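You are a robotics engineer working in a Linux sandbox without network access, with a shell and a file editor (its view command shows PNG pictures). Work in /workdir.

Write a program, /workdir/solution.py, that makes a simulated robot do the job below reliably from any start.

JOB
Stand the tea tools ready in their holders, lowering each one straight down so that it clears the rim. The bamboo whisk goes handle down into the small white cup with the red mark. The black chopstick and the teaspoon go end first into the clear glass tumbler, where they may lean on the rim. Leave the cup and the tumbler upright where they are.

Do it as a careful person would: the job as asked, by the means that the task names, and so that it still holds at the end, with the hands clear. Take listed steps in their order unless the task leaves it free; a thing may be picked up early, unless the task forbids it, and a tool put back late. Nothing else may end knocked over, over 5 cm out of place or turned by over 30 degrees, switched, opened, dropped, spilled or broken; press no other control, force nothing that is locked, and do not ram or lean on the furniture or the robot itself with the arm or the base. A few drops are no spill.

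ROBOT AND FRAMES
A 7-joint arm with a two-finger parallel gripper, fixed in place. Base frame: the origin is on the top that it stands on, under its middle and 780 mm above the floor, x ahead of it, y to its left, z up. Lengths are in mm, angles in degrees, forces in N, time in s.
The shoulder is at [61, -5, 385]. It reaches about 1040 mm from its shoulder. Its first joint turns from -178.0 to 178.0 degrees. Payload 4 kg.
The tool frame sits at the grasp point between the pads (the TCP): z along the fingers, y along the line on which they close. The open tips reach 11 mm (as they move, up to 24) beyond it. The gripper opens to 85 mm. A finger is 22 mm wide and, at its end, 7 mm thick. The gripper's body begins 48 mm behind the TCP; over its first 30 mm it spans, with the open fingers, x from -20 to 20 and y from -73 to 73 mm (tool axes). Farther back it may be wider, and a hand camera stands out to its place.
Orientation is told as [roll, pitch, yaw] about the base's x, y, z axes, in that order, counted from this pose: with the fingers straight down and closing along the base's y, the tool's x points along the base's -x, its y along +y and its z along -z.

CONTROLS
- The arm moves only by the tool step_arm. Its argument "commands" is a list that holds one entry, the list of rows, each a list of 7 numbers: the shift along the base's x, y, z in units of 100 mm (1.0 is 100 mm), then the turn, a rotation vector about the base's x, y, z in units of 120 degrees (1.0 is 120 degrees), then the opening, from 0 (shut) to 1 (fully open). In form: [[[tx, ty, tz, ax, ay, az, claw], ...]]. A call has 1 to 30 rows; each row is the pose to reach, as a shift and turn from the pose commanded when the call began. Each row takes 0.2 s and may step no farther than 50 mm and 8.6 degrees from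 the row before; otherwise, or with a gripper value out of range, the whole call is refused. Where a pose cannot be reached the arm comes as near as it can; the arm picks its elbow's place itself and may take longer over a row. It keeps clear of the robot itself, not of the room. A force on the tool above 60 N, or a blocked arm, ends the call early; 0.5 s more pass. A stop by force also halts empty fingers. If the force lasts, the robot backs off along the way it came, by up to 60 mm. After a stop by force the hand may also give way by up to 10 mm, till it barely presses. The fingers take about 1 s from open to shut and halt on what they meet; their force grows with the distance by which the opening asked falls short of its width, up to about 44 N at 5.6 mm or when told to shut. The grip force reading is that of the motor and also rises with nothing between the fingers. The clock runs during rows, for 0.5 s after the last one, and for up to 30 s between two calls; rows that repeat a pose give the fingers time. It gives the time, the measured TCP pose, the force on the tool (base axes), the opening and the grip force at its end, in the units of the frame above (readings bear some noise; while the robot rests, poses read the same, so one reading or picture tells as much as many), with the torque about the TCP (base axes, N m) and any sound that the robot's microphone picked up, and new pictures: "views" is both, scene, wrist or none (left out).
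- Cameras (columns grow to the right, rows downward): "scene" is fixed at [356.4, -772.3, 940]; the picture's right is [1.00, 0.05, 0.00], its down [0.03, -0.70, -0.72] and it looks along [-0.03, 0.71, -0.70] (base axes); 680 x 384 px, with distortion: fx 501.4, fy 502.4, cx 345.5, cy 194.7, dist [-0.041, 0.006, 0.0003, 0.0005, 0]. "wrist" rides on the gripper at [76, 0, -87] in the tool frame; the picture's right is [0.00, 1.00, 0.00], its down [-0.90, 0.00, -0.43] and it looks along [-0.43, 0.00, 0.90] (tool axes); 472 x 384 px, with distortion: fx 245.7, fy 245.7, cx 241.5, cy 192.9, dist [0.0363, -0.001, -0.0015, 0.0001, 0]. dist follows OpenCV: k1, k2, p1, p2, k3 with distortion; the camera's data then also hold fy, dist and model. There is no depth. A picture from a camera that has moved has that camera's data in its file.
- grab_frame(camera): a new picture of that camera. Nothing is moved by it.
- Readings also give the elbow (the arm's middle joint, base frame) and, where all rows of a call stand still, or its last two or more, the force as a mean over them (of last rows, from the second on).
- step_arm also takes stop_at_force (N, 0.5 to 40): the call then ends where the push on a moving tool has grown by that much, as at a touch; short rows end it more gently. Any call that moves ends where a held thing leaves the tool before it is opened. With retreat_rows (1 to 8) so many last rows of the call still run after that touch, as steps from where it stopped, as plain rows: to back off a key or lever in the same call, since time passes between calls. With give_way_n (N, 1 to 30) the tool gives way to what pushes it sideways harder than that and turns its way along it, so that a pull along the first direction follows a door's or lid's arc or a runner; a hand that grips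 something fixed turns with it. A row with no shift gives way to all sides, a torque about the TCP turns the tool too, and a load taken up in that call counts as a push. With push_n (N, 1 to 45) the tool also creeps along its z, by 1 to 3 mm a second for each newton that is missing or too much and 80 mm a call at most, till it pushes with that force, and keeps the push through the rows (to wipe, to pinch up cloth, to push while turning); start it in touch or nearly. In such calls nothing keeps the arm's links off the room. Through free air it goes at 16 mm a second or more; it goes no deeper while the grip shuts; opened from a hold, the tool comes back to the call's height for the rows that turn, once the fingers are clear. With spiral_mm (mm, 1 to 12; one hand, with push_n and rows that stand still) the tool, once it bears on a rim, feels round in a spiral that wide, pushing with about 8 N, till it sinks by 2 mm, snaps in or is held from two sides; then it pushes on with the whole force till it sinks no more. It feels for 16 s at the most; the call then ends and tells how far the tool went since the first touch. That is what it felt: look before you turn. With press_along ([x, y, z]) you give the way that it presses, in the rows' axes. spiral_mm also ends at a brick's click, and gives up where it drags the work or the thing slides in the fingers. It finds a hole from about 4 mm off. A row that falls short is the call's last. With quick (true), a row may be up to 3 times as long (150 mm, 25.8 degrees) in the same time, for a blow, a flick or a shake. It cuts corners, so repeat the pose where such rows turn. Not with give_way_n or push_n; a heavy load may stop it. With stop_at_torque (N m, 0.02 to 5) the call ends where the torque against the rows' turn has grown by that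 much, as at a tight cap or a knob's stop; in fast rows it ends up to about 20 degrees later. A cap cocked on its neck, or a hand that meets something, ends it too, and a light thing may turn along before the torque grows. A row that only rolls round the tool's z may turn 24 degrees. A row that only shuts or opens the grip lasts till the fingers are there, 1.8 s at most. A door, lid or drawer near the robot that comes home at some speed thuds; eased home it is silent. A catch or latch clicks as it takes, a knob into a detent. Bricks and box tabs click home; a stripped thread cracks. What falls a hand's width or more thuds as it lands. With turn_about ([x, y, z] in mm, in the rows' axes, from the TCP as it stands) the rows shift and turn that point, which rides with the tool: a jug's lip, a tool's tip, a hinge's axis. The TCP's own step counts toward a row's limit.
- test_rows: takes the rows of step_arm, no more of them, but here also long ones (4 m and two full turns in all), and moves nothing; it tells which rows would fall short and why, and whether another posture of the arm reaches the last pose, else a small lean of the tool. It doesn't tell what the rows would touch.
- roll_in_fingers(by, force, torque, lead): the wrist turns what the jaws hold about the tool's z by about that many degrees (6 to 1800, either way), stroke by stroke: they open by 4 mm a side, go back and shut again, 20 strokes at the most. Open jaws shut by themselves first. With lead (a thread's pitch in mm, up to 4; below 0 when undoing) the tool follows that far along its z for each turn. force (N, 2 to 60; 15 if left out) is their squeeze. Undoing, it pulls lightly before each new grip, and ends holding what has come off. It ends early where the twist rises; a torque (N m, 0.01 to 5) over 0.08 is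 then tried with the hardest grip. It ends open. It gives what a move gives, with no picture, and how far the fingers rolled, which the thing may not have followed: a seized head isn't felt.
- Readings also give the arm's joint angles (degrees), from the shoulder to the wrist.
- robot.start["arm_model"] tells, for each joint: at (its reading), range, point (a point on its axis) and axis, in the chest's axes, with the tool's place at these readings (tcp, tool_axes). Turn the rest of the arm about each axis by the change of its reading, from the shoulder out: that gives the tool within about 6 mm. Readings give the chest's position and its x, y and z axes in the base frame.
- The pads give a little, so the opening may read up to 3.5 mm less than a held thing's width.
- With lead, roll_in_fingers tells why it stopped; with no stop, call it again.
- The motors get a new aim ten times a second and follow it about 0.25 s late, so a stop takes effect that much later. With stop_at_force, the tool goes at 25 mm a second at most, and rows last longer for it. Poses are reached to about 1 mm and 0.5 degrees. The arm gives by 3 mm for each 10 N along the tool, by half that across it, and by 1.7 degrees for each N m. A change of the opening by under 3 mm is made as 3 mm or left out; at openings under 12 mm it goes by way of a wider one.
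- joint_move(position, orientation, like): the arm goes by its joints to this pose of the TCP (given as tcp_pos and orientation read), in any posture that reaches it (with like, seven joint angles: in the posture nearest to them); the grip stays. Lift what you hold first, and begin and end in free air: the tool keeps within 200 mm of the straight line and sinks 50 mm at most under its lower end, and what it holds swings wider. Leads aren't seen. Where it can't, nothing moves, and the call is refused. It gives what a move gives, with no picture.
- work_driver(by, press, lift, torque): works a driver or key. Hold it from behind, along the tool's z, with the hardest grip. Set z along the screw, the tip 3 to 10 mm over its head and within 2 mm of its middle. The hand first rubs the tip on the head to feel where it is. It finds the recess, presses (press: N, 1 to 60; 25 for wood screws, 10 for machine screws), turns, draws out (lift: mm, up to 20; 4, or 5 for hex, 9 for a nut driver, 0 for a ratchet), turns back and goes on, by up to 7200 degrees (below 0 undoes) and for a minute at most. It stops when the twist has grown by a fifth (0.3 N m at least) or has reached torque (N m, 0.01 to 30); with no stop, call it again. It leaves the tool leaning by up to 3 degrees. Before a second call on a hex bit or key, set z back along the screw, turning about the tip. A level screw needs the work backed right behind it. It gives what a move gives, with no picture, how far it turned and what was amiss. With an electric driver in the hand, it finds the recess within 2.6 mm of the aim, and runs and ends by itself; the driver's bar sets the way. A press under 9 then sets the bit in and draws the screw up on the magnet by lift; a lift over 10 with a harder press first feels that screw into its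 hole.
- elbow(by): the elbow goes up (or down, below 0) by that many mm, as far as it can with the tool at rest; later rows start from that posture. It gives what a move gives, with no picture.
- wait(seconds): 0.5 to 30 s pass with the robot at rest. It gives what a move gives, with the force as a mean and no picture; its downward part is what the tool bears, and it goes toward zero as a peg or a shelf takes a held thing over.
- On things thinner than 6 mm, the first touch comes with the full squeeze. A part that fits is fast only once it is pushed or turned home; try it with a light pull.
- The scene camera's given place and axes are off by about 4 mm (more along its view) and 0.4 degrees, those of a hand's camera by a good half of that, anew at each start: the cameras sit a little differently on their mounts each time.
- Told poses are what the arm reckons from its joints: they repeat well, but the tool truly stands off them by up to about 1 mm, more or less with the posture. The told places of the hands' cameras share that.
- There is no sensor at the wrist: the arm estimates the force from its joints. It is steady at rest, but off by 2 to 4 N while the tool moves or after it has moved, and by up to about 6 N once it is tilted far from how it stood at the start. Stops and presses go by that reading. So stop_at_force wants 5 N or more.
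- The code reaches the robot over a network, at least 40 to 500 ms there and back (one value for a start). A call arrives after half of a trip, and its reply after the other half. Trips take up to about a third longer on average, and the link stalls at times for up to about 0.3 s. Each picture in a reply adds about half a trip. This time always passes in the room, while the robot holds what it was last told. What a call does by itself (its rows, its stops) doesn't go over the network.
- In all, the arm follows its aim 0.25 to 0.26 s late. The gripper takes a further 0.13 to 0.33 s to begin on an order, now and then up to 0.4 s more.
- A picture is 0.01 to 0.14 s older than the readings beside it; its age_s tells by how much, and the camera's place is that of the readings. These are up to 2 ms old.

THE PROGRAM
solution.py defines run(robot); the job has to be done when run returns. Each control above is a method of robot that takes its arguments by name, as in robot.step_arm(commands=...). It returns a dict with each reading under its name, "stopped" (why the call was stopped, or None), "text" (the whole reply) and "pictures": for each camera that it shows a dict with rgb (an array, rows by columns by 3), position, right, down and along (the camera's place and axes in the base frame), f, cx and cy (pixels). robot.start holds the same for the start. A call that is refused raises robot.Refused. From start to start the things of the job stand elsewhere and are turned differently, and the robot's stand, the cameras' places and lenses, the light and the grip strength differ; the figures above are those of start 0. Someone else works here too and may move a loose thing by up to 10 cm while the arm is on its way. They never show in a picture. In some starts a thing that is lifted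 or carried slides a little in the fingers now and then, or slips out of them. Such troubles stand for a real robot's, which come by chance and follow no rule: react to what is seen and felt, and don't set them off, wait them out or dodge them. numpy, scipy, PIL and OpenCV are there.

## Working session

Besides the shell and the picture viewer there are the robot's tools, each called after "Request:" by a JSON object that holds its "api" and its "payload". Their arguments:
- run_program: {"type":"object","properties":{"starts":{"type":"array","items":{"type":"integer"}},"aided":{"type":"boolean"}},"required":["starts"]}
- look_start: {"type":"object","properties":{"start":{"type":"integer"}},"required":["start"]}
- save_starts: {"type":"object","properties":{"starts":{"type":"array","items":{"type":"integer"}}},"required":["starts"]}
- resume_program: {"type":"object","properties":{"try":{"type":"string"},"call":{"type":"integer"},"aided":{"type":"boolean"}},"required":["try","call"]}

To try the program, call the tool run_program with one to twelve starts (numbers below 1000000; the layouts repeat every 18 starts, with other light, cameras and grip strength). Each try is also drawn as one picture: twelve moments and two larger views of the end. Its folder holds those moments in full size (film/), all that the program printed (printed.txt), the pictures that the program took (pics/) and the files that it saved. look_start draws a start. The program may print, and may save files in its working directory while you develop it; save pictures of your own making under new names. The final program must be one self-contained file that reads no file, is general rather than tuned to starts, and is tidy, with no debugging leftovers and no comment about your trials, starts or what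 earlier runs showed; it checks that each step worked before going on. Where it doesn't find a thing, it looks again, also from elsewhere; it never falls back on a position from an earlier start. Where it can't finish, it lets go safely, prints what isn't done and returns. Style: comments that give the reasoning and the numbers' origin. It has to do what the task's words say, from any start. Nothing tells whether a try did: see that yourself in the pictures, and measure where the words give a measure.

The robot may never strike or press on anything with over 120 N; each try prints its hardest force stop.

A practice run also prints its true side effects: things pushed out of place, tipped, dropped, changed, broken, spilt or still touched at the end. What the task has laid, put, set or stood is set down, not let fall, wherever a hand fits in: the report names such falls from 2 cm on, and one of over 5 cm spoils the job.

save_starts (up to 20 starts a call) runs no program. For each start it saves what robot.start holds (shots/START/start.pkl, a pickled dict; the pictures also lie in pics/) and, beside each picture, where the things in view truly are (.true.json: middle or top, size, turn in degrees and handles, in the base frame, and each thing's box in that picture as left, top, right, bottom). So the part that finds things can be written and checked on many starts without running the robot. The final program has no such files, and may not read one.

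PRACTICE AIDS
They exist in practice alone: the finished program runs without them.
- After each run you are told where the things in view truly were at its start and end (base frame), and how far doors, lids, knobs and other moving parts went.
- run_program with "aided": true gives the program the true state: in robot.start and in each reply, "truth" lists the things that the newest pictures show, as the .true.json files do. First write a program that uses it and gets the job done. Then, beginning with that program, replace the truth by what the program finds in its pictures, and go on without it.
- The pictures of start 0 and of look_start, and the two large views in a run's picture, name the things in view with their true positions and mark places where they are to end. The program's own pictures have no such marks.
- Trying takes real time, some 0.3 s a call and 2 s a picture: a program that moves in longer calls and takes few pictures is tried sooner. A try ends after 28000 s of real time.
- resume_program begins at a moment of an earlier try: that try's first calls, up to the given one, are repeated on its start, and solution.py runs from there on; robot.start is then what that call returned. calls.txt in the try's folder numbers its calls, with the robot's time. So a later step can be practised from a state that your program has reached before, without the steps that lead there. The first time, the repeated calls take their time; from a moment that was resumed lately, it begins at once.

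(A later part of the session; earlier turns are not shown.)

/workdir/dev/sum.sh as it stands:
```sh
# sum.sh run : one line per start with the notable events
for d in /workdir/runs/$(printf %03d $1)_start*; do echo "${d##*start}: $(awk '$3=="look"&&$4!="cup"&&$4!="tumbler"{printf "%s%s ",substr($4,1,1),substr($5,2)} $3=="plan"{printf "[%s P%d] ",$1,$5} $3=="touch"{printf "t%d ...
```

Request:
{"api": "run_program", "payload": {"starts": [122,123,124,125,126,127,128,129,139,157]}}

```text
start 122: the program ran to its end; ended at 570 s after 370 calls; force stops 0; side effects: none; picture: runs/019_start122/film.png
truly, at the start (base frame, mm): bamboo whisk middle [499.0, 81.0, 54.0], turned -126.0 degrees; sake cup top [672.0, 269.0, 5.0], turned 163.0 degrees; teaspoon middle [474.0, -23.0, 7.0], turned -66.0 degrees; tumbler top [390.0, -153.0, 12.0], turned -132.0 degrees; chopstick middle [339.0, -28.0, 4.0], turned -135.0 degrees; plastic cup middle [574.0, 175.0, 146.0], turned -135.0 degrees; plastic cup middle [574.0, 175.0, 141.0], turned -135.0 degrees; plastic cup middle [574.0, 175.0, 136.0], turned -135.0 degrees; plastic cup middle [574.0, 175.0, 131.0], turned -135.0 degrees; plastic cup middle [574.0, 175.0, 126.0], turned -135.0 degrees; plastic cup middle [574.0, 175.0, 121.0], turned -135.0 degrees; plastic cup middle [574.0, 175.0, 116.0], turned -135.0 degrees; plastic cup middle [574.0, 175.0, 111.0], turned -135.0 degrees; plastic cup middle [574.0, 175.0, 106.0], turned -135.0 degrees; plastic cup middle [574.0, 175.0, 101.0], turned -135.0 degrees; plastic cup middle [574.0, 175.0, 96.0], turned -135.0 degrees
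truly, at the end (base frame, mm): bamboo whisk middle [670.0, 271.0, 59.0], turned -121.0 degrees; sake cup top [672.0, 269.0, 5.0], turned 163.0 degrees; teaspoon middle [410.0, -127.0, 79.0], turned -130.0 degrees; tumbler top [390.0, -153.0, 12.0], turned -132.0 degrees; chopstick middle [353.0, -134.0, 103.0], turned -32.0 degrees; tumbler middle [390.0, -153.0, 46.0], turned -132.0 degrees; plastic glove middle [196.0, -241.0, 2.0], its own corners [[163.0, -123.0, 0.0], [53.0, -215.0, 0.0], [122.0, -340.0, 16.0], [316.0, -269.0, 10.0]], 100% lying open; plastic glove middle [195.0, -252.0, 0.0], its own corners [[141.0, -126.0, 0.0], [49.0, -239.0, 0.0], [126.0, -366.0, 1.0], [329.0, -324.0, 0.0]], 100% lying open; steel mixing bowl middle [578.0, -266.0, 49.0], turned -135.0 degrees; plastic glove middle [383.0, -472.0, 0.0], its own corners [[289.0, -340.0, 0.0], [223.0, -484.0, 1.0], [421.0, -616.0, 0.0], [548.0, -442.0, 0.0]], 100% lying open; plastic glove middle [390.0, -473.0, 1.0], its own corners [[354.0, -334.0, 0.0], [237.0, -448.0, 1.0], [411.0, -614.0, 6.0], [544.0, -462.0, 6.0]], 100% lying open
truly, parts that move: kettle switch turns from 0 (shut) to 14 (open) degrees: 0 at the start, 0 to 0 on the way, 0 at the end; kettle lid turns from 0 (shut) to 82 (open) degrees: -0 at the start, -0 to -0 on the way, -0 at the end
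The chopstick needs another attempt: the fingers did not get a good hold of it.
The whisk stands in the cup.
The chopstick stands in the tumbler.
The teaspoon stands in the tumbler.

start 123: the program ran to its end; ended at 472 s after 325 calls; force stops 0; side effects: none; picture: runs/019_start123/film.png
truly, at the start (base frame, mm): bamboo whisk middle [441.0, -27.0, 54.0], turned 1.0 degrees; sake cup top [692.0, 252.0, 5.0], turned -119.0 degrees; teaspoon middle [509.0, -57.0, 7.0], turned -135.0 degrees; chopstick middle [339.0, -28.0, 4.0], turned -135.0 degrees; steel mixing bowl middle [578.0, -266.0, 49.0], turned -135.0 degrees; small dish middle [633.0, -33.0, 12.0], turned -65.0 degrees; plastic cup middle [574.0, 175.0, 146.0], turned -135.0 degrees; tumbler middle [362.0, -105.0, 46.0], turned -107.0 degrees; plastic cup middle [574.0, 175.0, 141.0], turned -135.0 degrees; plastic cup middle [574.0, 175.0, 136.0], turned -135.0 degrees; plastic cup middle [574.0, 175.0, 131.0], turned -135.0 degrees; plastic cup middle [574.0, 175.0, 126.0], turned -135.0 degrees; small dish middle [698.0, -96.0, 12.0], turned -135.0 degrees; plastic cup middle [574.0, 175.0, 121.0], turned -135.0 degrees; plastic cup middle [574.0, 175.0, 116.0], turned -135.0 degrees; plastic cup middle [574.0, 175.0, 111.0], turned -135.0 degrees
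truly, at the end (base frame, mm): bamboo whisk middle [693.0, 255.0, 59.0], turned 1.0 degrees; sake cup top [692.0, 252.0, 5.0], turned -119.0 degrees; teaspoon middle [377.0, -75.0, 80.0], turned -123.0 degrees; tumbler top [362.0, -105.0, 12.0], turned -107.0 degrees; chopstick middle [327.0, -84.0, 103.0], turned -31.0 degrees; tumbler middle [362.0, -105.0, 46.0], turned -107.0 degrees; steel mixing bowl middle [578.0, -266.0, 49.0], turned -135.0 degrees; plastic glove middle [196.0, -241.0, 2.0], its own corners [[163.0, -123.0, 0.0], [53.0, -215.0, 0.0], [121.0, -340.0, 16.0], [316.0, -269.0, 10.0]], 100% lying open; small dish middle [633.0, -33.0, 12.0], turned -65.0 degrees; plastic glove middle [195.0, -252.0, 0.0], its own corners [[141.0, -126.0, 0.0], [49.0, -239.0, 0.0], [126.0, -366.0, 1.0], [329.0, -324.0, 0.0]], 100% lying open; plastic glove middle [383.0, -472.0, 0.0], its own corners [[289.0, -340.0, 0.0], [223.0, -484.0, 1.0], [420.0, -616.0, 0.0], [547.0, -442.0, 0.0]], 100% lying open; plastic glove middle [390.0, -473.0, 1.0], its own corners [[354.0, -334.0, 0.0], [237.0, -449.0, 1.0], [411.0, -615.0, 6.0], [544.0, -462.0, 6.0]], 100% lying open; small dish middle [698.0, -96.0, 12.0], turned -135.0 degrees; plastic cup middle [574.0, 175.0, 146.0], turned -135.0 degrees; plastic cup middle [574.0, 175.0, 141.0], turned -135.0 degrees; plastic cup middle [574.0, 175.0, 136.0], turned -135.0 degrees
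truly, parts that move: kettle lid turns from 0 (shut) to 82 (open) degrees: -0 at the start, -0 to -0 on the way, -0 at the end
The whisk stands in the cup.
The chopstick stands in the tumbler.
The teaspoon stands in the tumbler.

start 124: the program ran to its end; ended at 545 s after 435 calls; force stops 0; side effects: none; picture: runs/019_start124/film.png
truly, at the start (base frame, mm): bamboo whisk middle [503.0, 99.0, 54.0], turned 3.0 degrees; sake cup top [640.0, 301.0, 5.0], turned -44.0 degrees; teaspoon middle [451.0, -42.0, 7.0], turned -24.0 degrees; chopstick middle [339.0, -28.0, 4.0], turned -135.0 degrees; plastic cup middle [574.0, 175.0, 146.0], turned -135.0 degrees; plastic cup middle [574.0, 175.0, 141.0], turned -135.0 degrees; plastic cup middle [574.0, 175.0, 136.0], turned -135.0 degrees; plastic cup middle [574.0, 175.0, 131.0], turned -135.0 degrees; plastic cup middle [574.0, 175.0, 126.0], turned -135.0 degrees; plastic cup middle [574.0, 175.0, 121.0], turned -135.0 degrees; plastic cup middle [574.0, 175.0, 116.0], turned -135.0 degrees; plastic cup middle [574.0, 175.0, 111.0], turned -135.0 degrees; plastic cup middle [574.0, 175.0, 106.0], turned -135.0 degrees; plastic cup middle [574.0, 175.0, 101.0], turned -135.0 degrees; plastic cup middle [574.0, 175.0, 96.0], turned -135.0 degrees; small dish middle [633.0, -33.0, 12.0], turned -65.0 degrees
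truly, at the end (base frame, mm): bamboo whisk middle [641.0, 302.0, 59.0], turned 27.0 degrees; sake cup top [640.0, 301.0, 5.0], turned -45.0 degrees; teaspoon middle [339.0, -145.0, 67.0], turned -28.0 degrees; tumbler top [350.0, -150.0, 12.0], turned 60.0 degrees; chopstick middle [309.0, -137.0, 106.0], turned -40.0 degrees; tumbler middle [350.0, -150.0, 46.0], turned 60.0 degrees; steel mixing bowl middle [578.0, -266.0, 49.0], turned -135.0 degrees; plastic glove middle [196.0, -241.0, 2.0], its own corners [[163.0, -123.0, 0.0], [53.0, -215.0, 0.0], [122.0, -340.0, 16.0], [316.0, -269.0, 10.0]], 100% lying open; plastic glove middle [195.0, -252.0, 0.0], its own corners [[141.0, -126.0, 0.0], [49.0, -239.0, 0.0], [126.0, -366.0, 1.0], [329.0, -324.0, 0.0]], 100% lying open; plastic glove middle [383.0, -472.0, 0.0], its own corners [[289.0, -340.0, 0.0], [223.0, -484.0, 1.0], [421.0, -616.0, 0.0], [548.0, -442.0, 0.0]], 100% lying open; plastic glove middle [390.0, -473.0, 1.0], its own corners [[354.0, -334.0, 0.0], [237.0, -448.0, 1.0], [411.0, -614.0, 6.0], [544.0, -462.0, 6.0]], 100% lying open; small dish middle [633.0, -33.0, 12.0], turned -65.0 degrees; small dish middle [698.0, -96.0, 12.0], turned -135.0 degrees
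truly, parts that move: kettle switch turns from 0 (shut) to 14 (open) degrees: 0 at the start, 0 to 0 on the way, 0 at the end; kettle lid turns from 0 (shut) to 82 (open) degrees: -0 at the start, -0 to -0 on the way, -0 at the end
The whisk needs another attempt: it is no longer where it was.
The chopstick needs another attempt: the move ended early (stopped in row 3: the held thing left the tool; the commanded pose is now the measured one).
The chopstick needs another attempt: it is no longer where it was.
The teaspoon needs another attempt: the move ended early (stopped in row 8: the held thing left the tool; the commanded pose is now the measured one).
The whisk stands in the cup.
The chopstick stands in the tumbler.
The teaspoon stands in the tumbler.

start 125: the program ran to its end; ended at 415 s after 333 calls; force stops 0; side effects: none; picture: runs/019_start125/film.png
truly, at the start (base frame, mm): bamboo whisk middle [510.0, 39.0, 54.0], turned 21.0 degrees; sake cup top [667.0, 348.0, 5.0], turned -36.0 degrees; teaspoon middle [544.0, -21.0, 7.0], turned -135.0 degrees; chopstick middle [375.0, 7.0, 4.0], turned -135.0 degrees; plastic cup middle [609.0, 210.0, 146.0], turned -135.0 degrees; plastic cup middle [609.0, 210.0, 141.0], turned -135.0 degrees; plastic cup middle [609.0, 210.0, 136.0], turned -135.0 degrees; plastic cup middle [609.0, 210.0, 131.0], turned -135.0 degrees; plastic cup middle [609.0, 210.0, 126.0], turned -135.0 degrees; plastic cup middle [609.0, 210.0, 121.0], turned -135.0 degrees; plastic cup middle [609.0, 210.0, 116.0], turned -135.0 degrees; plastic cup middle [609.0, 210.0, 111.0], turned -135.0 degrees; plastic cup middle [609.0, 210.0, 106.0], turned -135.0 degrees; plastic cup middle [609.0, 210.0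, 101.0], turned -135.0 degrees; plastic cup middle [609.0, 210.0, 96.0], turned -135.0 degrees; plastic cup middle [609.0, 210.0, 92.0], turned -135.0 degrees
truly, at the end (base frame, mm): bamboo whisk middle [668.0, 352.0, 59.0], turned 24.0 degrees; sake cup top [667.0, 348.0, 5.0], turned -36.0 degrees; teaspoon middle [385.0, -110.0, 68.0], turned -123.0 degrees; tumbler top [375.0, -119.0, 12.0], turned 154.0 degrees; chopstick middle [341.0, -98.0, 103.0], turned -28.0 degrees; tumbler middle [375.0, -119.0, 46.0], turned 154.0 degrees; steel mixing bowl middle [613.0, -231.0, 49.0], turned -135.0 degrees; plastic glove middle [231.0, -205.0, 2.0], its own corners [[198.0, -88.0, 0.0], [88.0, -180.0, 0.0], [157.0, -305.0, 16.0], [351.0, -233.0, 10.0]], 100% lying open; plastic glove middle [230.0, -217.0, 0.0], its own corners [[176.0, -90.0, 0.0], [84.0, -204.0, 0.0], [162.0, -331.0, 1.0], [365.0, -288.0, 0.0]], 100% lying open; plastic glove middle [419.0, -437.0, 0.0], its own corners [[324.0, -304.0, 0.0], [258.0, -449.0, 1.0], [456.0, -580.0, 0.0], [583.0, -407.0, 0.0]], 100% lying open; plastic glove middle [425.0, -438.0, 1.0], its own corners [[390.0, -299.0, 0.0], [272.0, -413.0, 1.0], [446.0, -579.0, 6.0], [580.0, -427.0, 6.0]], 100% lying open; small dish middle [669.0, 3.0, 12.0], turned -65.0 degrees; small dish middle [734.0, -61.0, 12.0], turned -135.0 degrees
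truly, parts that move: kettle lid turns from 0 (shut) to 82 (open) degrees: -0 at the start, -0 to -0 on the way, -0 at the end; kettle switch turns from 0 (shut) to 14 (open) degrees: 0 at the start, 0 to 0 on the way, 0 at the end
The whisk stands in the cup.
The chopstick stands in the tumbler.
The teaspoon stands in the tumbler.

start 126: the program ran to its end; ended at 517 s after 397 calls; force stops 0; side effects: none; picture: runs/019_start126/film.png
truly, at the start (base frame, mm): bamboo whisk middle [510.0, 42.0, 54.0], turned 111.0 degrees; sake cup top [485.0, 163.0, 5.0], turned 129.0 degrees; teaspoon middle [544.0, -21.0, 7.0], turned -135.0 degrees; chopstick middle [375.0, 7.0, 4.0], turned -135.0 degrees; plastic cup middle [609.0, 210.0, 146.0], turned -135.0 degrees; plastic cup middle [609.0, 210.0, 141.0], turned -135.0 degrees; plastic cup middle [609.0, 210.0, 136.0], turned -135.0 degrees; plastic cup middle [609.0, 210.0, 131.0], turned -135.0 degrees; plastic cup middle [609.0, 210.0, 126.0], turned -135.0 degrees; plastic cup middle [609.0, 210.0, 121.0], turned -135.0 degrees; plastic cup middle [609.0, 210.0, 116.0], turned -135.0 degrees; plastic cup middle [609.0, 210.0, 111.0], turned -135.0 degrees; plastic cup middle [609.0, 210.0, 106.0], turned -135.0 degrees; plastic cup middle [609.0, 210.0, 101.0], turned -135.0 degrees; plastic cup middle [609.0, 210.0, 96.0], turned -135.0 degrees; small cup middle [485.0, 163.0, 23.0], turned 129.0 degrees
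truly, at the end (base frame, mm): bamboo whisk middle [485.0, 166.0, 59.0], turned 93.0 degrees; sake cup top [485.0, 163.0, 5.0], turned 129.0 degrees; teaspoon middle [375.0, -81.0, 68.0], turned -110.0 degrees; tumbler top [370.0, -93.0, 12.0], turned -149.0 degrees; chopstick middle [335.0, -71.0, 102.0], turned -30.0 degrees; tumbler middle [370.0, -93.0, 46.0], turned -149.0 degrees; plastic cup middle [609.0, 210.0, 146.0], turned -135.0 degrees; plastic cup middle [609.0, 210.0, 141.0], turned -135.0 degrees; plastic cup middle [609.0, 210.0, 136.0], turned -135.0 degrees; plastic cup middle [609.0, 210.0, 131.0], turned -135.0 degrees; plastic cup middle [609.0, 210.0, 126.0], turned -135.0 degrees; small cup middle [485.0, 163.0, 23.0], turned 129.0 degrees; plastic cup middle [609.0, 210.0, 121.0], turned -135.0 degrees; plastic cup middle [609.0, 210.0, 116.0], turned -135.0 degrees; small dish middle [669.0, 3.0, 12.0], turned -65.0 degrees; plastic cup middle [609.0, 210.0, 111.0], turned -135.0 degrees
truly, parts that move: kettle lid turns from 0 (shut) to 82 (open) degrees: -0 at the start, -0 to -0 on the way, -0 at the end; kettle switch turns from 0 (shut) to 14 (open) degrees: 0 at the start, 0 to 0 on the way, 0 at the end
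The whisk needs another attempt: it does not stay upright in the fingers.
The whisk stands in the cup.
The chopstick stands in the tumbler.
The teaspoon stands in the tumbler.

start 127: the program ran to its end; ended at 395 s after 342 calls; force stops 0; side effects: none; picture: runs/019_start127/film.png
truly, at the start (base frame, mm): bamboo whisk middle [508.0, 6.0, 54.0], turned 150.0 degrees; sake cup top [450.0, 135.0, 5.0], turned 134.0 degrees; teaspoon middle [460.0, -57.0, 7.0], turned -37.0 degrees; tumbler top [370.0, -190.0, 12.0], turned -141.0 degrees; chopstick middle [339.0, -28.0, 4.0], turned -135.0 degrees; steel mixing bowl middle [578.0, -266.0, 49.0], turned -135.0 degrees; tumbler middle [370.0, -190.0, 46.0], turned -141.0 degrees; small dish middle [633.0, -33.0, 12.0], turned -65.0 degrees; small dish middle [698.0, -96.0, 12.0], turned -135.0 degrees; plastic cup middle [574.0, 175.0, 146.0], turned -135.0 degrees; plastic cup middle [574.0, 175.0, 141.0], turned -135.0 degrees; plastic cup middle [574.0, 175.0, 136.0], turned -135.0 degrees; plastic cup middle [574.0, 175.0, 131.0], turned -135.0 degrees; plastic glove middle [390.0, -473.0, 1.0], its own corners [[354.0, -334.0, 0.0], [237.0, -448.0, 1.0], [411.0, -614.0, 6.0], [544.0, -462.0, 6.0]], 100% lying open; plastic glove middle [383.0, -472.0, 0.0], its own corners [[289.0, -340.0, 0.0], [223.0, -484.0, 1.0], [421.0, -616.0, 0.0], [548.0, -442.0, 0.0]], 100% lying open; plastic cup middle [574.0, 175.0, 126.0], turned -135.0 degrees
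truly, at the end (base frame, mm): bamboo whisk middle [450.0, 139.0, 59.0], turned 125.0 degrees; sake cup top [450.0, 135.0, 5.0], turned 134.0 degrees; teaspoon middle [377.0, -180.0, 67.0], turned -122.0 degrees; tumbler top [370.0, -190.0, 12.0], turned -141.0 degrees; chopstick middle [335.0, -167.0, 103.0], turned -31.0 degrees; tumbler middle [370.0, -190.0, 46.0], turned -141.0 degrees; plastic glove middle [196.0, -241.0, 2.0], its own corners [[163.0, -123.0, 0.0], [53.0, -215.0, 0.0], [122.0, -340.0, 16.0], [316.0, -269.0, 10.0]], 100% lying open; plastic glove middle [195.0, -252.0, 0.0], its own corners [[141.0, -126.0, 0.0], [49.0, -239.0, 0.0], [126.0, -366.0, 1.0], [329.0, -324.0, 0.0]], 100% lying open; steel mixing bowl middle [578.0, -266.0, 49.0], turned -135.0 degrees; small cup middle [450.0, 135.0, 23.0], turned 134.0 degrees; plastic glove middle [383.0, -472.0, 0.0], its own corners [[289.0, -340.0, 0.0], [223.0, -484.0, 1.0], [421.0, -616.0, 0.0], [548.0, -442.0, 0.0]], 100% lying open; plastic glove middle [390.0, -473.0, 1.0], its own corners [[354.0, -334.0, 0.0], [237.0, -448.0, 1.0], [411.0, -614.0, 6.0], [544.0, -462.0, 6.0]], 100% lying open; small dish middle [633.0, -33.0, 12.0], turned -65.0 degrees; plastic cup middle [574.0, 175.0, 146.0], turned -135.0 degrees
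truly, parts that move: kettle lid turns from 0 (shut) to 82 (open) degrees: -0 at the start, -0 to -0 on the way, -0 at the end; kettle switch turns from 0 (shut) to 14 (open) degrees: 0 at the start, 0 to 0 on the way, 0 at the end
The whisk stands in the cup.
The chopstick stands in the tumbler.
The teaspoon stands in the tumbler.

start 128: the program ran to its end; ended at 445 s after 342 calls; force stops 0; side effects: none; picture: runs/019_start128/film.png
truly, at the start (base frame, mm): bamboo whisk middle [512.0, 68.0, 54.0], turned 44.0 degrees; sake cup top [833.0, 115.0, 5.0], turned -12.0 degrees; teaspoon middle [458.0, -29.0, 7.0], turned 170.0 degrees; chopstick middle [339.0, -28.0, 4.0], turned -135.0 degrees; plastic cup middle [574.0, 175.0, 146.0], turned -135.0 degrees; plastic cup middle [574.0, 175.0, 141.0], turned -135.0 degrees; plastic cup middle [574.0, 175.0, 136.0], turned -135.0 degrees; plastic cup middle [574.0, 175.0, 131.0], turned -135.0 degrees; plastic cup middle [574.0, 175.0, 126.0], turned -135.0 degrees; plastic cup middle [574.0, 175.0, 121.0], turned -135.0 degrees; plastic cup middle [574.0, 175.0, 116.0], turned -135.0 degrees; plastic cup middle [574.0, 175.0, 111.0], turned -135.0 degrees; plastic cup middle [574.0, 175.0, 106.0], turned -135.0 degrees; plastic cup middle [574.0, 175.0, 101.0], turned -135.0 degrees; plastic cup middle [574.0, 175.0, 96.0], turned -135.0 degrees; plastic cup middle [574.0, 175.0, 92.0], turned -135.0 degrees
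truly, at the end (base frame, mm): bamboo whisk middle [832.0, 116.0, 59.0], turned -16.0 degrees; sake cup top [833.0, 115.0, 5.0], turned -12.0 degrees; teaspoon middle [341.0, -140.0, 80.0], turned 24.0 degrees; tumbler top [371.0, -125.0, 12.0], turned 153.0 degrees; chopstick middle [337.0, -103.0, 103.0], turned -32.0 degrees; tumbler middle [371.0, -125.0, 46.0], turned 153.0 degrees; steel mixing bowl middle [578.0, -266.0, 49.0], turned -135.0 degrees; plastic glove middle [196.0, -241.0, 2.0], its own corners [[163.0, -123.0, 0.0], [53.0, -215.0, 0.0], [122.0, -340.0, 16.0], [316.0, -269.0, 10.0]], 100% lying open; plastic glove middle [195.0, -252.0, 0.0], its own corners [[141.0, -126.0, 0.0], [49.0, -239.0, 0.0], [126.0, -366.0, 1.0], [329.0, -324.0, 0.0]], 100% lying open; plastic glove middle [383.0, -472.0, 0.0], its own corners [[289.0, -340.0, 0.0], [223.0, -484.0, 1.0], [421.0, -616.0, 0.0], [548.0, -442.0, 0.0]], 100% lying open; plastic glove middle [390.0, -473.0, 1.0], its own corners [[354.0, -334.0, 0.0], [237.0, -448.0, 1.0], [411.0, -614.0, 6.0], [544.0, -462.0, 6.0]], 100% lying open; small dish middle [633.0, -33.0, 12.0], turned -65.0 degrees; small dish middle [698.0, -96.0, 12.0], turned -135.0 degrees
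truly, parts that move: kettle switch turns from 0 (shut) to 14 (open) degrees: 0 at the start, 0 to 0 on the way, 0 at the end; kettle lid turns from 0 (shut) to 82 (open) degrees: -0 at the start, -0 to -0 on the way, -0 at the end
The whisk stands in the cup.
The chopstick stands in the tumbler.
The teaspoon stands in the tumbler.

start 129: the program ran to its end; ended at 561 s after 384 calls; force stops 0; side effects: none; picture: runs/019_start129/film.png
truly, at the start (base frame, mm): bamboo whisk middle [497.0, 46.0, 54.0], turned 41.0 degrees; sake cup top [737.0, 274.0, 5.0], turned 154.0 degrees; teaspoon middle [474.0, -53.0, 7.0], turned 122.0 degrees; tumbler top [401.0, -134.0, 12.0], turned -163.0 degrees; chopstick middle [368.0, 21.0, 4.0], turned -130.0 degrees; tumbler middle [401.0, -134.0, 46.0], turned -163.0 degrees; steel mixing bowl middle [613.0, -231.0, 49.0], turned -135.0 degrees; small dish middle [669.0, 3.0, 12.0], turned -65.0 degrees; plastic cup middle [609.0, 210.0, 146.0], turned -135.0 degrees; plastic cup middle [609.0, 210.0, 141.0], turned -135.0 degrees; plastic cup middle [609.0, 210.0, 136.0], turned -135.0 degrees; plastic cup middle [609.0, 210.0, 131.0], turned -135.0 degrees; small dish middle [734.0, -61.0, 12.0], turned -135.0 degrees; plastic cup middle [609.0, 210.0, 126.0], turned -135.0 degrees; plastic cup middle [609.0, 210.0, 121.0], turned -135.0 degrees; plastic cup middle [609.0, 210.0, 116.0], turned -135.0 degrees
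truly, at the end (base frame, mm): bamboo whisk middle [737.0, 275.0, 59.0], turned -24.0 degrees; sake cup top [737.0, 274.0, 5.0], turned 154.0 degrees; teaspoon middle [406.0, -113.0, 76.0], turned 57.0 degrees; tumbler top [401.0, -134.0, 12.0], turned -163.0 degrees; chopstick middle [362.0, -117.0, 104.0], turned -37.0 degrees; tumbler middle [401.0, -134.0, 46.0], turned -163.0 degrees; steel mixing bowl middle [613.0, -231.0, 49.0], turned -135.0 degrees; plastic glove middle [231.0, -205.0, 2.0], its own corners [[198.0, -88.0, 0.0], [88.0, -180.0, 0.0], [157.0, -305.0, 16.0], [351.0, -233.0, 10.0]], 100% lying open; plastic glove middle [230.0, -217.0, 0.0], its own corners [[176.0, -90.0, 0.0], [84.0, -204.0, 0.0], [162.0, -331.0, 1.0], [365.0, -288.0, 0.0]], 100% lying open; small dish middle [669.0, 3.0, 12.0], turned -65.0 degrees; plastic glove middle [419.0, -437.0, 0.0], its own corners [[324.0, -304.0, 0.0], [258.0, -449.0, 1.0], [456.0, -580.0, 0.0], [583.0, -407.0, 0.0]], 100% lying open; plastic glove middle [425.0, -438.0, 1.0], its own corners [[390.0, -299.0, 0.0], [272.0, -413.0, 1.0], [446.0, -579.0, 6.0], [580.0, -427.0, 6.0]], 100% lying open; small dish middle [734.0, -61.0, 12.0], turned -135.0 degrees; plastic cup middle [609.0, 210.0, 146.0], turned -135.0 degrees; plastic cup middle [609.0, 210.0, 141.0], turned -135.0 degrees; plastic cup middle [609.0, 210.0, 136.0], turned -135.0 degrees
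truly, parts that move: kettle lid turns from 0 (shut) to 82 (open) degrees: -0 at the start, -0 to -0 on the way, -0 at the end; kettle switch turns from 0 (shut) to 14 (open) degrees: 0 at the start, 0 to 0 on the way, 0 at the end
The chopstick needs another attempt: the fingers did not get a good hold of it.
The whisk stands in the cup.
The chopstick stands in the tumbler.
The teaspoon stands in the tumbler.

start 139: the program ran to its end; ended at 482 s after 408 calls; force stops 0; side effects: none; picture: runs/019_start139/film.png
truly, at the start (base frame, mm): bamboo whisk middle [673.0, 214.0, 54.0], turned 53.0 degrees; sake cup top [746.0, 419.0, 5.0], turned -32.0 degrees; teaspoon middle [583.0, 185.0, 7.0], turned 155.0 degrees; tumbler top [469.0, 109.0, 12.0], turned -7.0 degrees; chopstick middle [424.0, 33.0, 4.0], turned -45.0 degrees
truly, at the end (base frame, mm): bamboo whisk middle [745.0, 417.0, 59.0], turned 33.0 degrees; sake cup top [746.0, 419.0, 5.0], turned -32.0 degrees; teaspoon middle [473.0, 97.0, 67.0], turned 100.0 degrees; tumbler top [470.0, 109.0, 12.0], turned -7.0 degrees; chopstick middle [428.0, 99.0, 105.0], turned -174.0 degrees; tumbler middle [470.0, 109.0, 46.0], turned -7.0 degrees; steel mixing bowl middle [719.0, -125.0, 49.0], turned -135.0 degrees; plastic glove middle [337.0, -99.0, 2.0], its own corners [[304.0, 18.0, 0.0], [194.0, -74.0, 0.0], [263.0, -199.0, 16.0], [457.0, -127.0, 10.0]], 100% lying open; plastic glove middle [336.0, -111.0, 0.0], its own corners [[282.0, 16.0, 0.0], [191.0, -98.0, 0.0], [268.0, -224.0, 1.0], [471.0, -182.0, 0.0]], 100% lying open; small dish middle [775.0, 109.0, 12.0], turned -65.0 degrees; plastic cup middle [715.0, 317.0, 146.0], turned -135.0 degrees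; plastic cup middle [715.0, 317.0, 141.0], turned -135.0 degrees; plastic cup middle [715.0, 317.0, 136.0], turned -135.0 degrees; plastic cup middle [715.0, 317.0, 131.0], turned -135.0 degrees; plastic cup middle [715.0, 317.0, 126.0], turned -135.0 degrees; plastic glove middle [525.0, -330.0, 0.0], its own corners [[430.0, -198.0, 0.0], [364.0, -343.0, 1.0], [562.0, -474.0, 0.0], [689.0, -301.0, 0.0]], 100% lying open
truly, parts that move: kettle switch turns from 0 (shut) to 14 (open) degrees: 0 at the start, 0 to 0 on the way, 0 at the end; kettle lid turns from 0 (shut) to 82 (open) degrees: -0 at the start, -0 to -0 on the way, -0 at the end; kitchen scale tare button slides from 0 (shut) to 2 (open) mm: -0 at the start, -0 to -0 on the way, -0 at the end
The whisk stands in the cup.
The chopstick stands in the tumbler.
The teaspoon stands in the tumbler.

start 157: the program ran to its end; ended at 406 s after 326 calls; force stops 0; side effects: none; picture: runs/019_start157/film.png
truly, at the start (base frame, mm): bamboo whisk middle [673.0, 214.0, 54.0], turned 53.0 degrees; sake cup top [746.0, 419.0, 5.0], turned -32.0 degrees; teaspoon middle [583.0, 185.0, 7.0], turned 155.0 degrees; chopstick middle [424.0, 33.0, 4.0], turned -45.0 degrees; steel mixing bowl middle [719.0, -125.0, 49.0], turned -135.0 degrees; tumbler middle [470.0, 109.0, 46.0], turned -7.0 degrees; plastic glove middle [337.0, -99.0, 2.0], its own corners [[304.0, 18.0, 0.0], [194.0, -74.0, 0.0], [263.0, -199.0, 16.0], [457.0, -127.0, 10.0]], 100% lying open; plastic glove middle [336.0, -111.0, 0.0], its own corners [[282.0, 16.0, 0.0], [191.0, -98.0, 0.0], [268.0, -224.0, 1.0], [471.0, -182.0, 0.0]], 100% lying open; plastic glove middle [525.0, -330.0, 0.0], its own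 corners [[430.0, -198.0, 0.0], [364.0, -343.0, 1.0], [562.0, -474.0, 0.0], [689.0, -301.0, 0.0]], 100% lying open; plastic glove middle [531.0, -332.0, 1.0], its own corners [[496.0, -193.0, 0.0], [379.0, -307.0, 1.0], [552.0, -473.0, 6.0], [686.0, -321.0, 6.0]], 100% lying open; small dish middle [775.0, 109.0, 12.0], turned -65.0 degrees; small dish middle [840.0, 45.0, 12.0], turned -135.0 degrees
truly, at the end (base frame, mm): bamboo whisk middle [738.0, 416.0, 59.0], turned 3.0 degrees; sake cup top [746.0, 419.0, 5.0], turned -32.0 degrees; teaspoon middle [476.0, 98.0, 67.0], turned 107.0 degrees; tumbler top [470.0, 109.0, 12.0], turned -7.0 degrees; chopstick middle [428.0, 100.0, 104.0], turned -175.0 degrees; tumbler middle [470.0, 109.0, 46.0], turned -7.0 degrees; plastic cup middle [715.0, 317.0, 146.0], turned -135.0 degrees; plastic cup middle [715.0, 317.0, 141.0], turned -135.0 degrees; plastic cup middle [715.0, 317.0, 136.0], turned -135.0 degrees; plastic cup middle [715.0, 317.0, 131.0], turned -135.0 degrees; plastic cup middle [715.0, 317.0, 126.0], turned -135.0 degrees; plastic cup middle [715.0, 317.0, 121.0], turned -135.0 degrees; plastic cup middle [715.0, 317.0, 116.0], turned -135.0 degrees; plastic cup middle [715.0, 317.0, 111.0], turned -135.0 degrees; plastic cup middle [715.0, 317.0, 106.0], turned -135.0 degrees; plastic cup middle [715.0, 317.0, 101.0], turned -135.0 degrees
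truly, parts that move: kettle lid turns from 0 (shut) to 82 (open) degrees: -0 at the start, -0 to -0 on the way, -0 at the end; kettle switch turns from 0 (shut) to 14 (open) degrees: 0 at the start, 0 to 0 on the way, 0 at the end; kitchen scale tare button slides from 0 (shut) to 2 (open) mm: -0 at the start, -0 to -0 on the way, -0 at the end
The whisk stands in the cup.
The chopstick stands in the tumbler.
The teaspoon stands in the tumbler.
```

```bash
cd /workdir && sh dev/sum.sh 19 2>&1 | head -100 && cat dev/build.sh && wc -l src/*.py
```

```text
122: S w.36 [50 P4] Ht1 t0 w.43 c.46 [101 P4] t0 !112:fingers_did_not_get_a c.44 [129 P2] t0 t0 c.59 t.37 [177 P7] t0 t-1 t.08 w.44 c.56 t.08 
123: S w.35 [48 P2] Ht2 t0 w.49 c.52 [96 P5] t0 t3 c.52 t.34 [148 P10] t0 t1 t.08 w.40 c.53 t.09 
124: S w.32 [47 P6] !54:is_no_longer_where_it w.33 [71 P7] Ht2 t0 w.41 c.44 [122 P5] t0 !134:move_ended_early_(stopped_in c.43 [149 P4] !155:is_no_longer_where_it c.42 [170 P4] t0 t-1 c.55 t.39 [222 P13] t0 !237:move_ended_early_(stopped_in t.07 w.36 c.43 t.07 
125: S w.17 [48 P10] Ht2 t0 w.26 c.40 [97 P3] t0 t1 c.53 t.31 [151 P12] t0 t0 t.06 w.24 c.51 t.08 
126: S w.37 [47 P0] Ht7 Ht7 Ht7 Ht7 !64:does_not_stay_upright_in t0 w.54 [93 P0] Ht0 t0 w.56 c.51 [141 P4] t0 t3 c.55 t.39 [198 P11] t0 t2 t.09 w.35 c.54 t.08 
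127: S w.34 [50 P0] Ht1 t0 w.36 c.48 [99 P3] t0 t2 c.58 t.37 [156 P11] t0 t1 t.09 w.33 c.54 t.06 
128: S w.34 [48 P4] Ht2 t0 w.16 c.41 [98 P4] t0 t2 c.55 t.36 [156 P12] t0 t-4 t.06 w.23 c.53 t.11 
129: S w.48 [50 P10] Ht2 t0 w.48 c.52 [100 P3] t4 !111:fingers_did_not_get_a c.60 c.57 [139 P2] t0 t3 c.61 t.43 [192 P22] t0 t-4 t.05 w.45 c.48 t.09 
139: S w.49 [45 P18] Ht4 t-1 w.40 c.59 [94 P5] t0 t0 c.42 c.24 S c.36 c.28 c.43 t.37 [206 P15] t0 t2 t.08 w.44 c.34 t.05 
157: S w.44 [50 P18] Ht3 t-1 w.27 c.53 [99 P5] t0 t-2 c.49 t.41 [151 P17] t0 t0 t.09 w.23 c.39 t.04 
cd /workdir
if [ "$1" = final ]; then cat src/[a-z]_*.py | grep -v '^ *LOG(' > solution.py; else cat src/[a-z]_*.py dev/logtail.py > solution.py; fi
python3 -m py_compile solution.py && wc -l solution.py
  117 src/a_head.py
  106 src/b_things.py
  188 src/c_arm.py
  397 src/d_plan.py
  387 src/e_see.py
  189 src/g_look.py
  161 src/h_job.py
 1545 total
```

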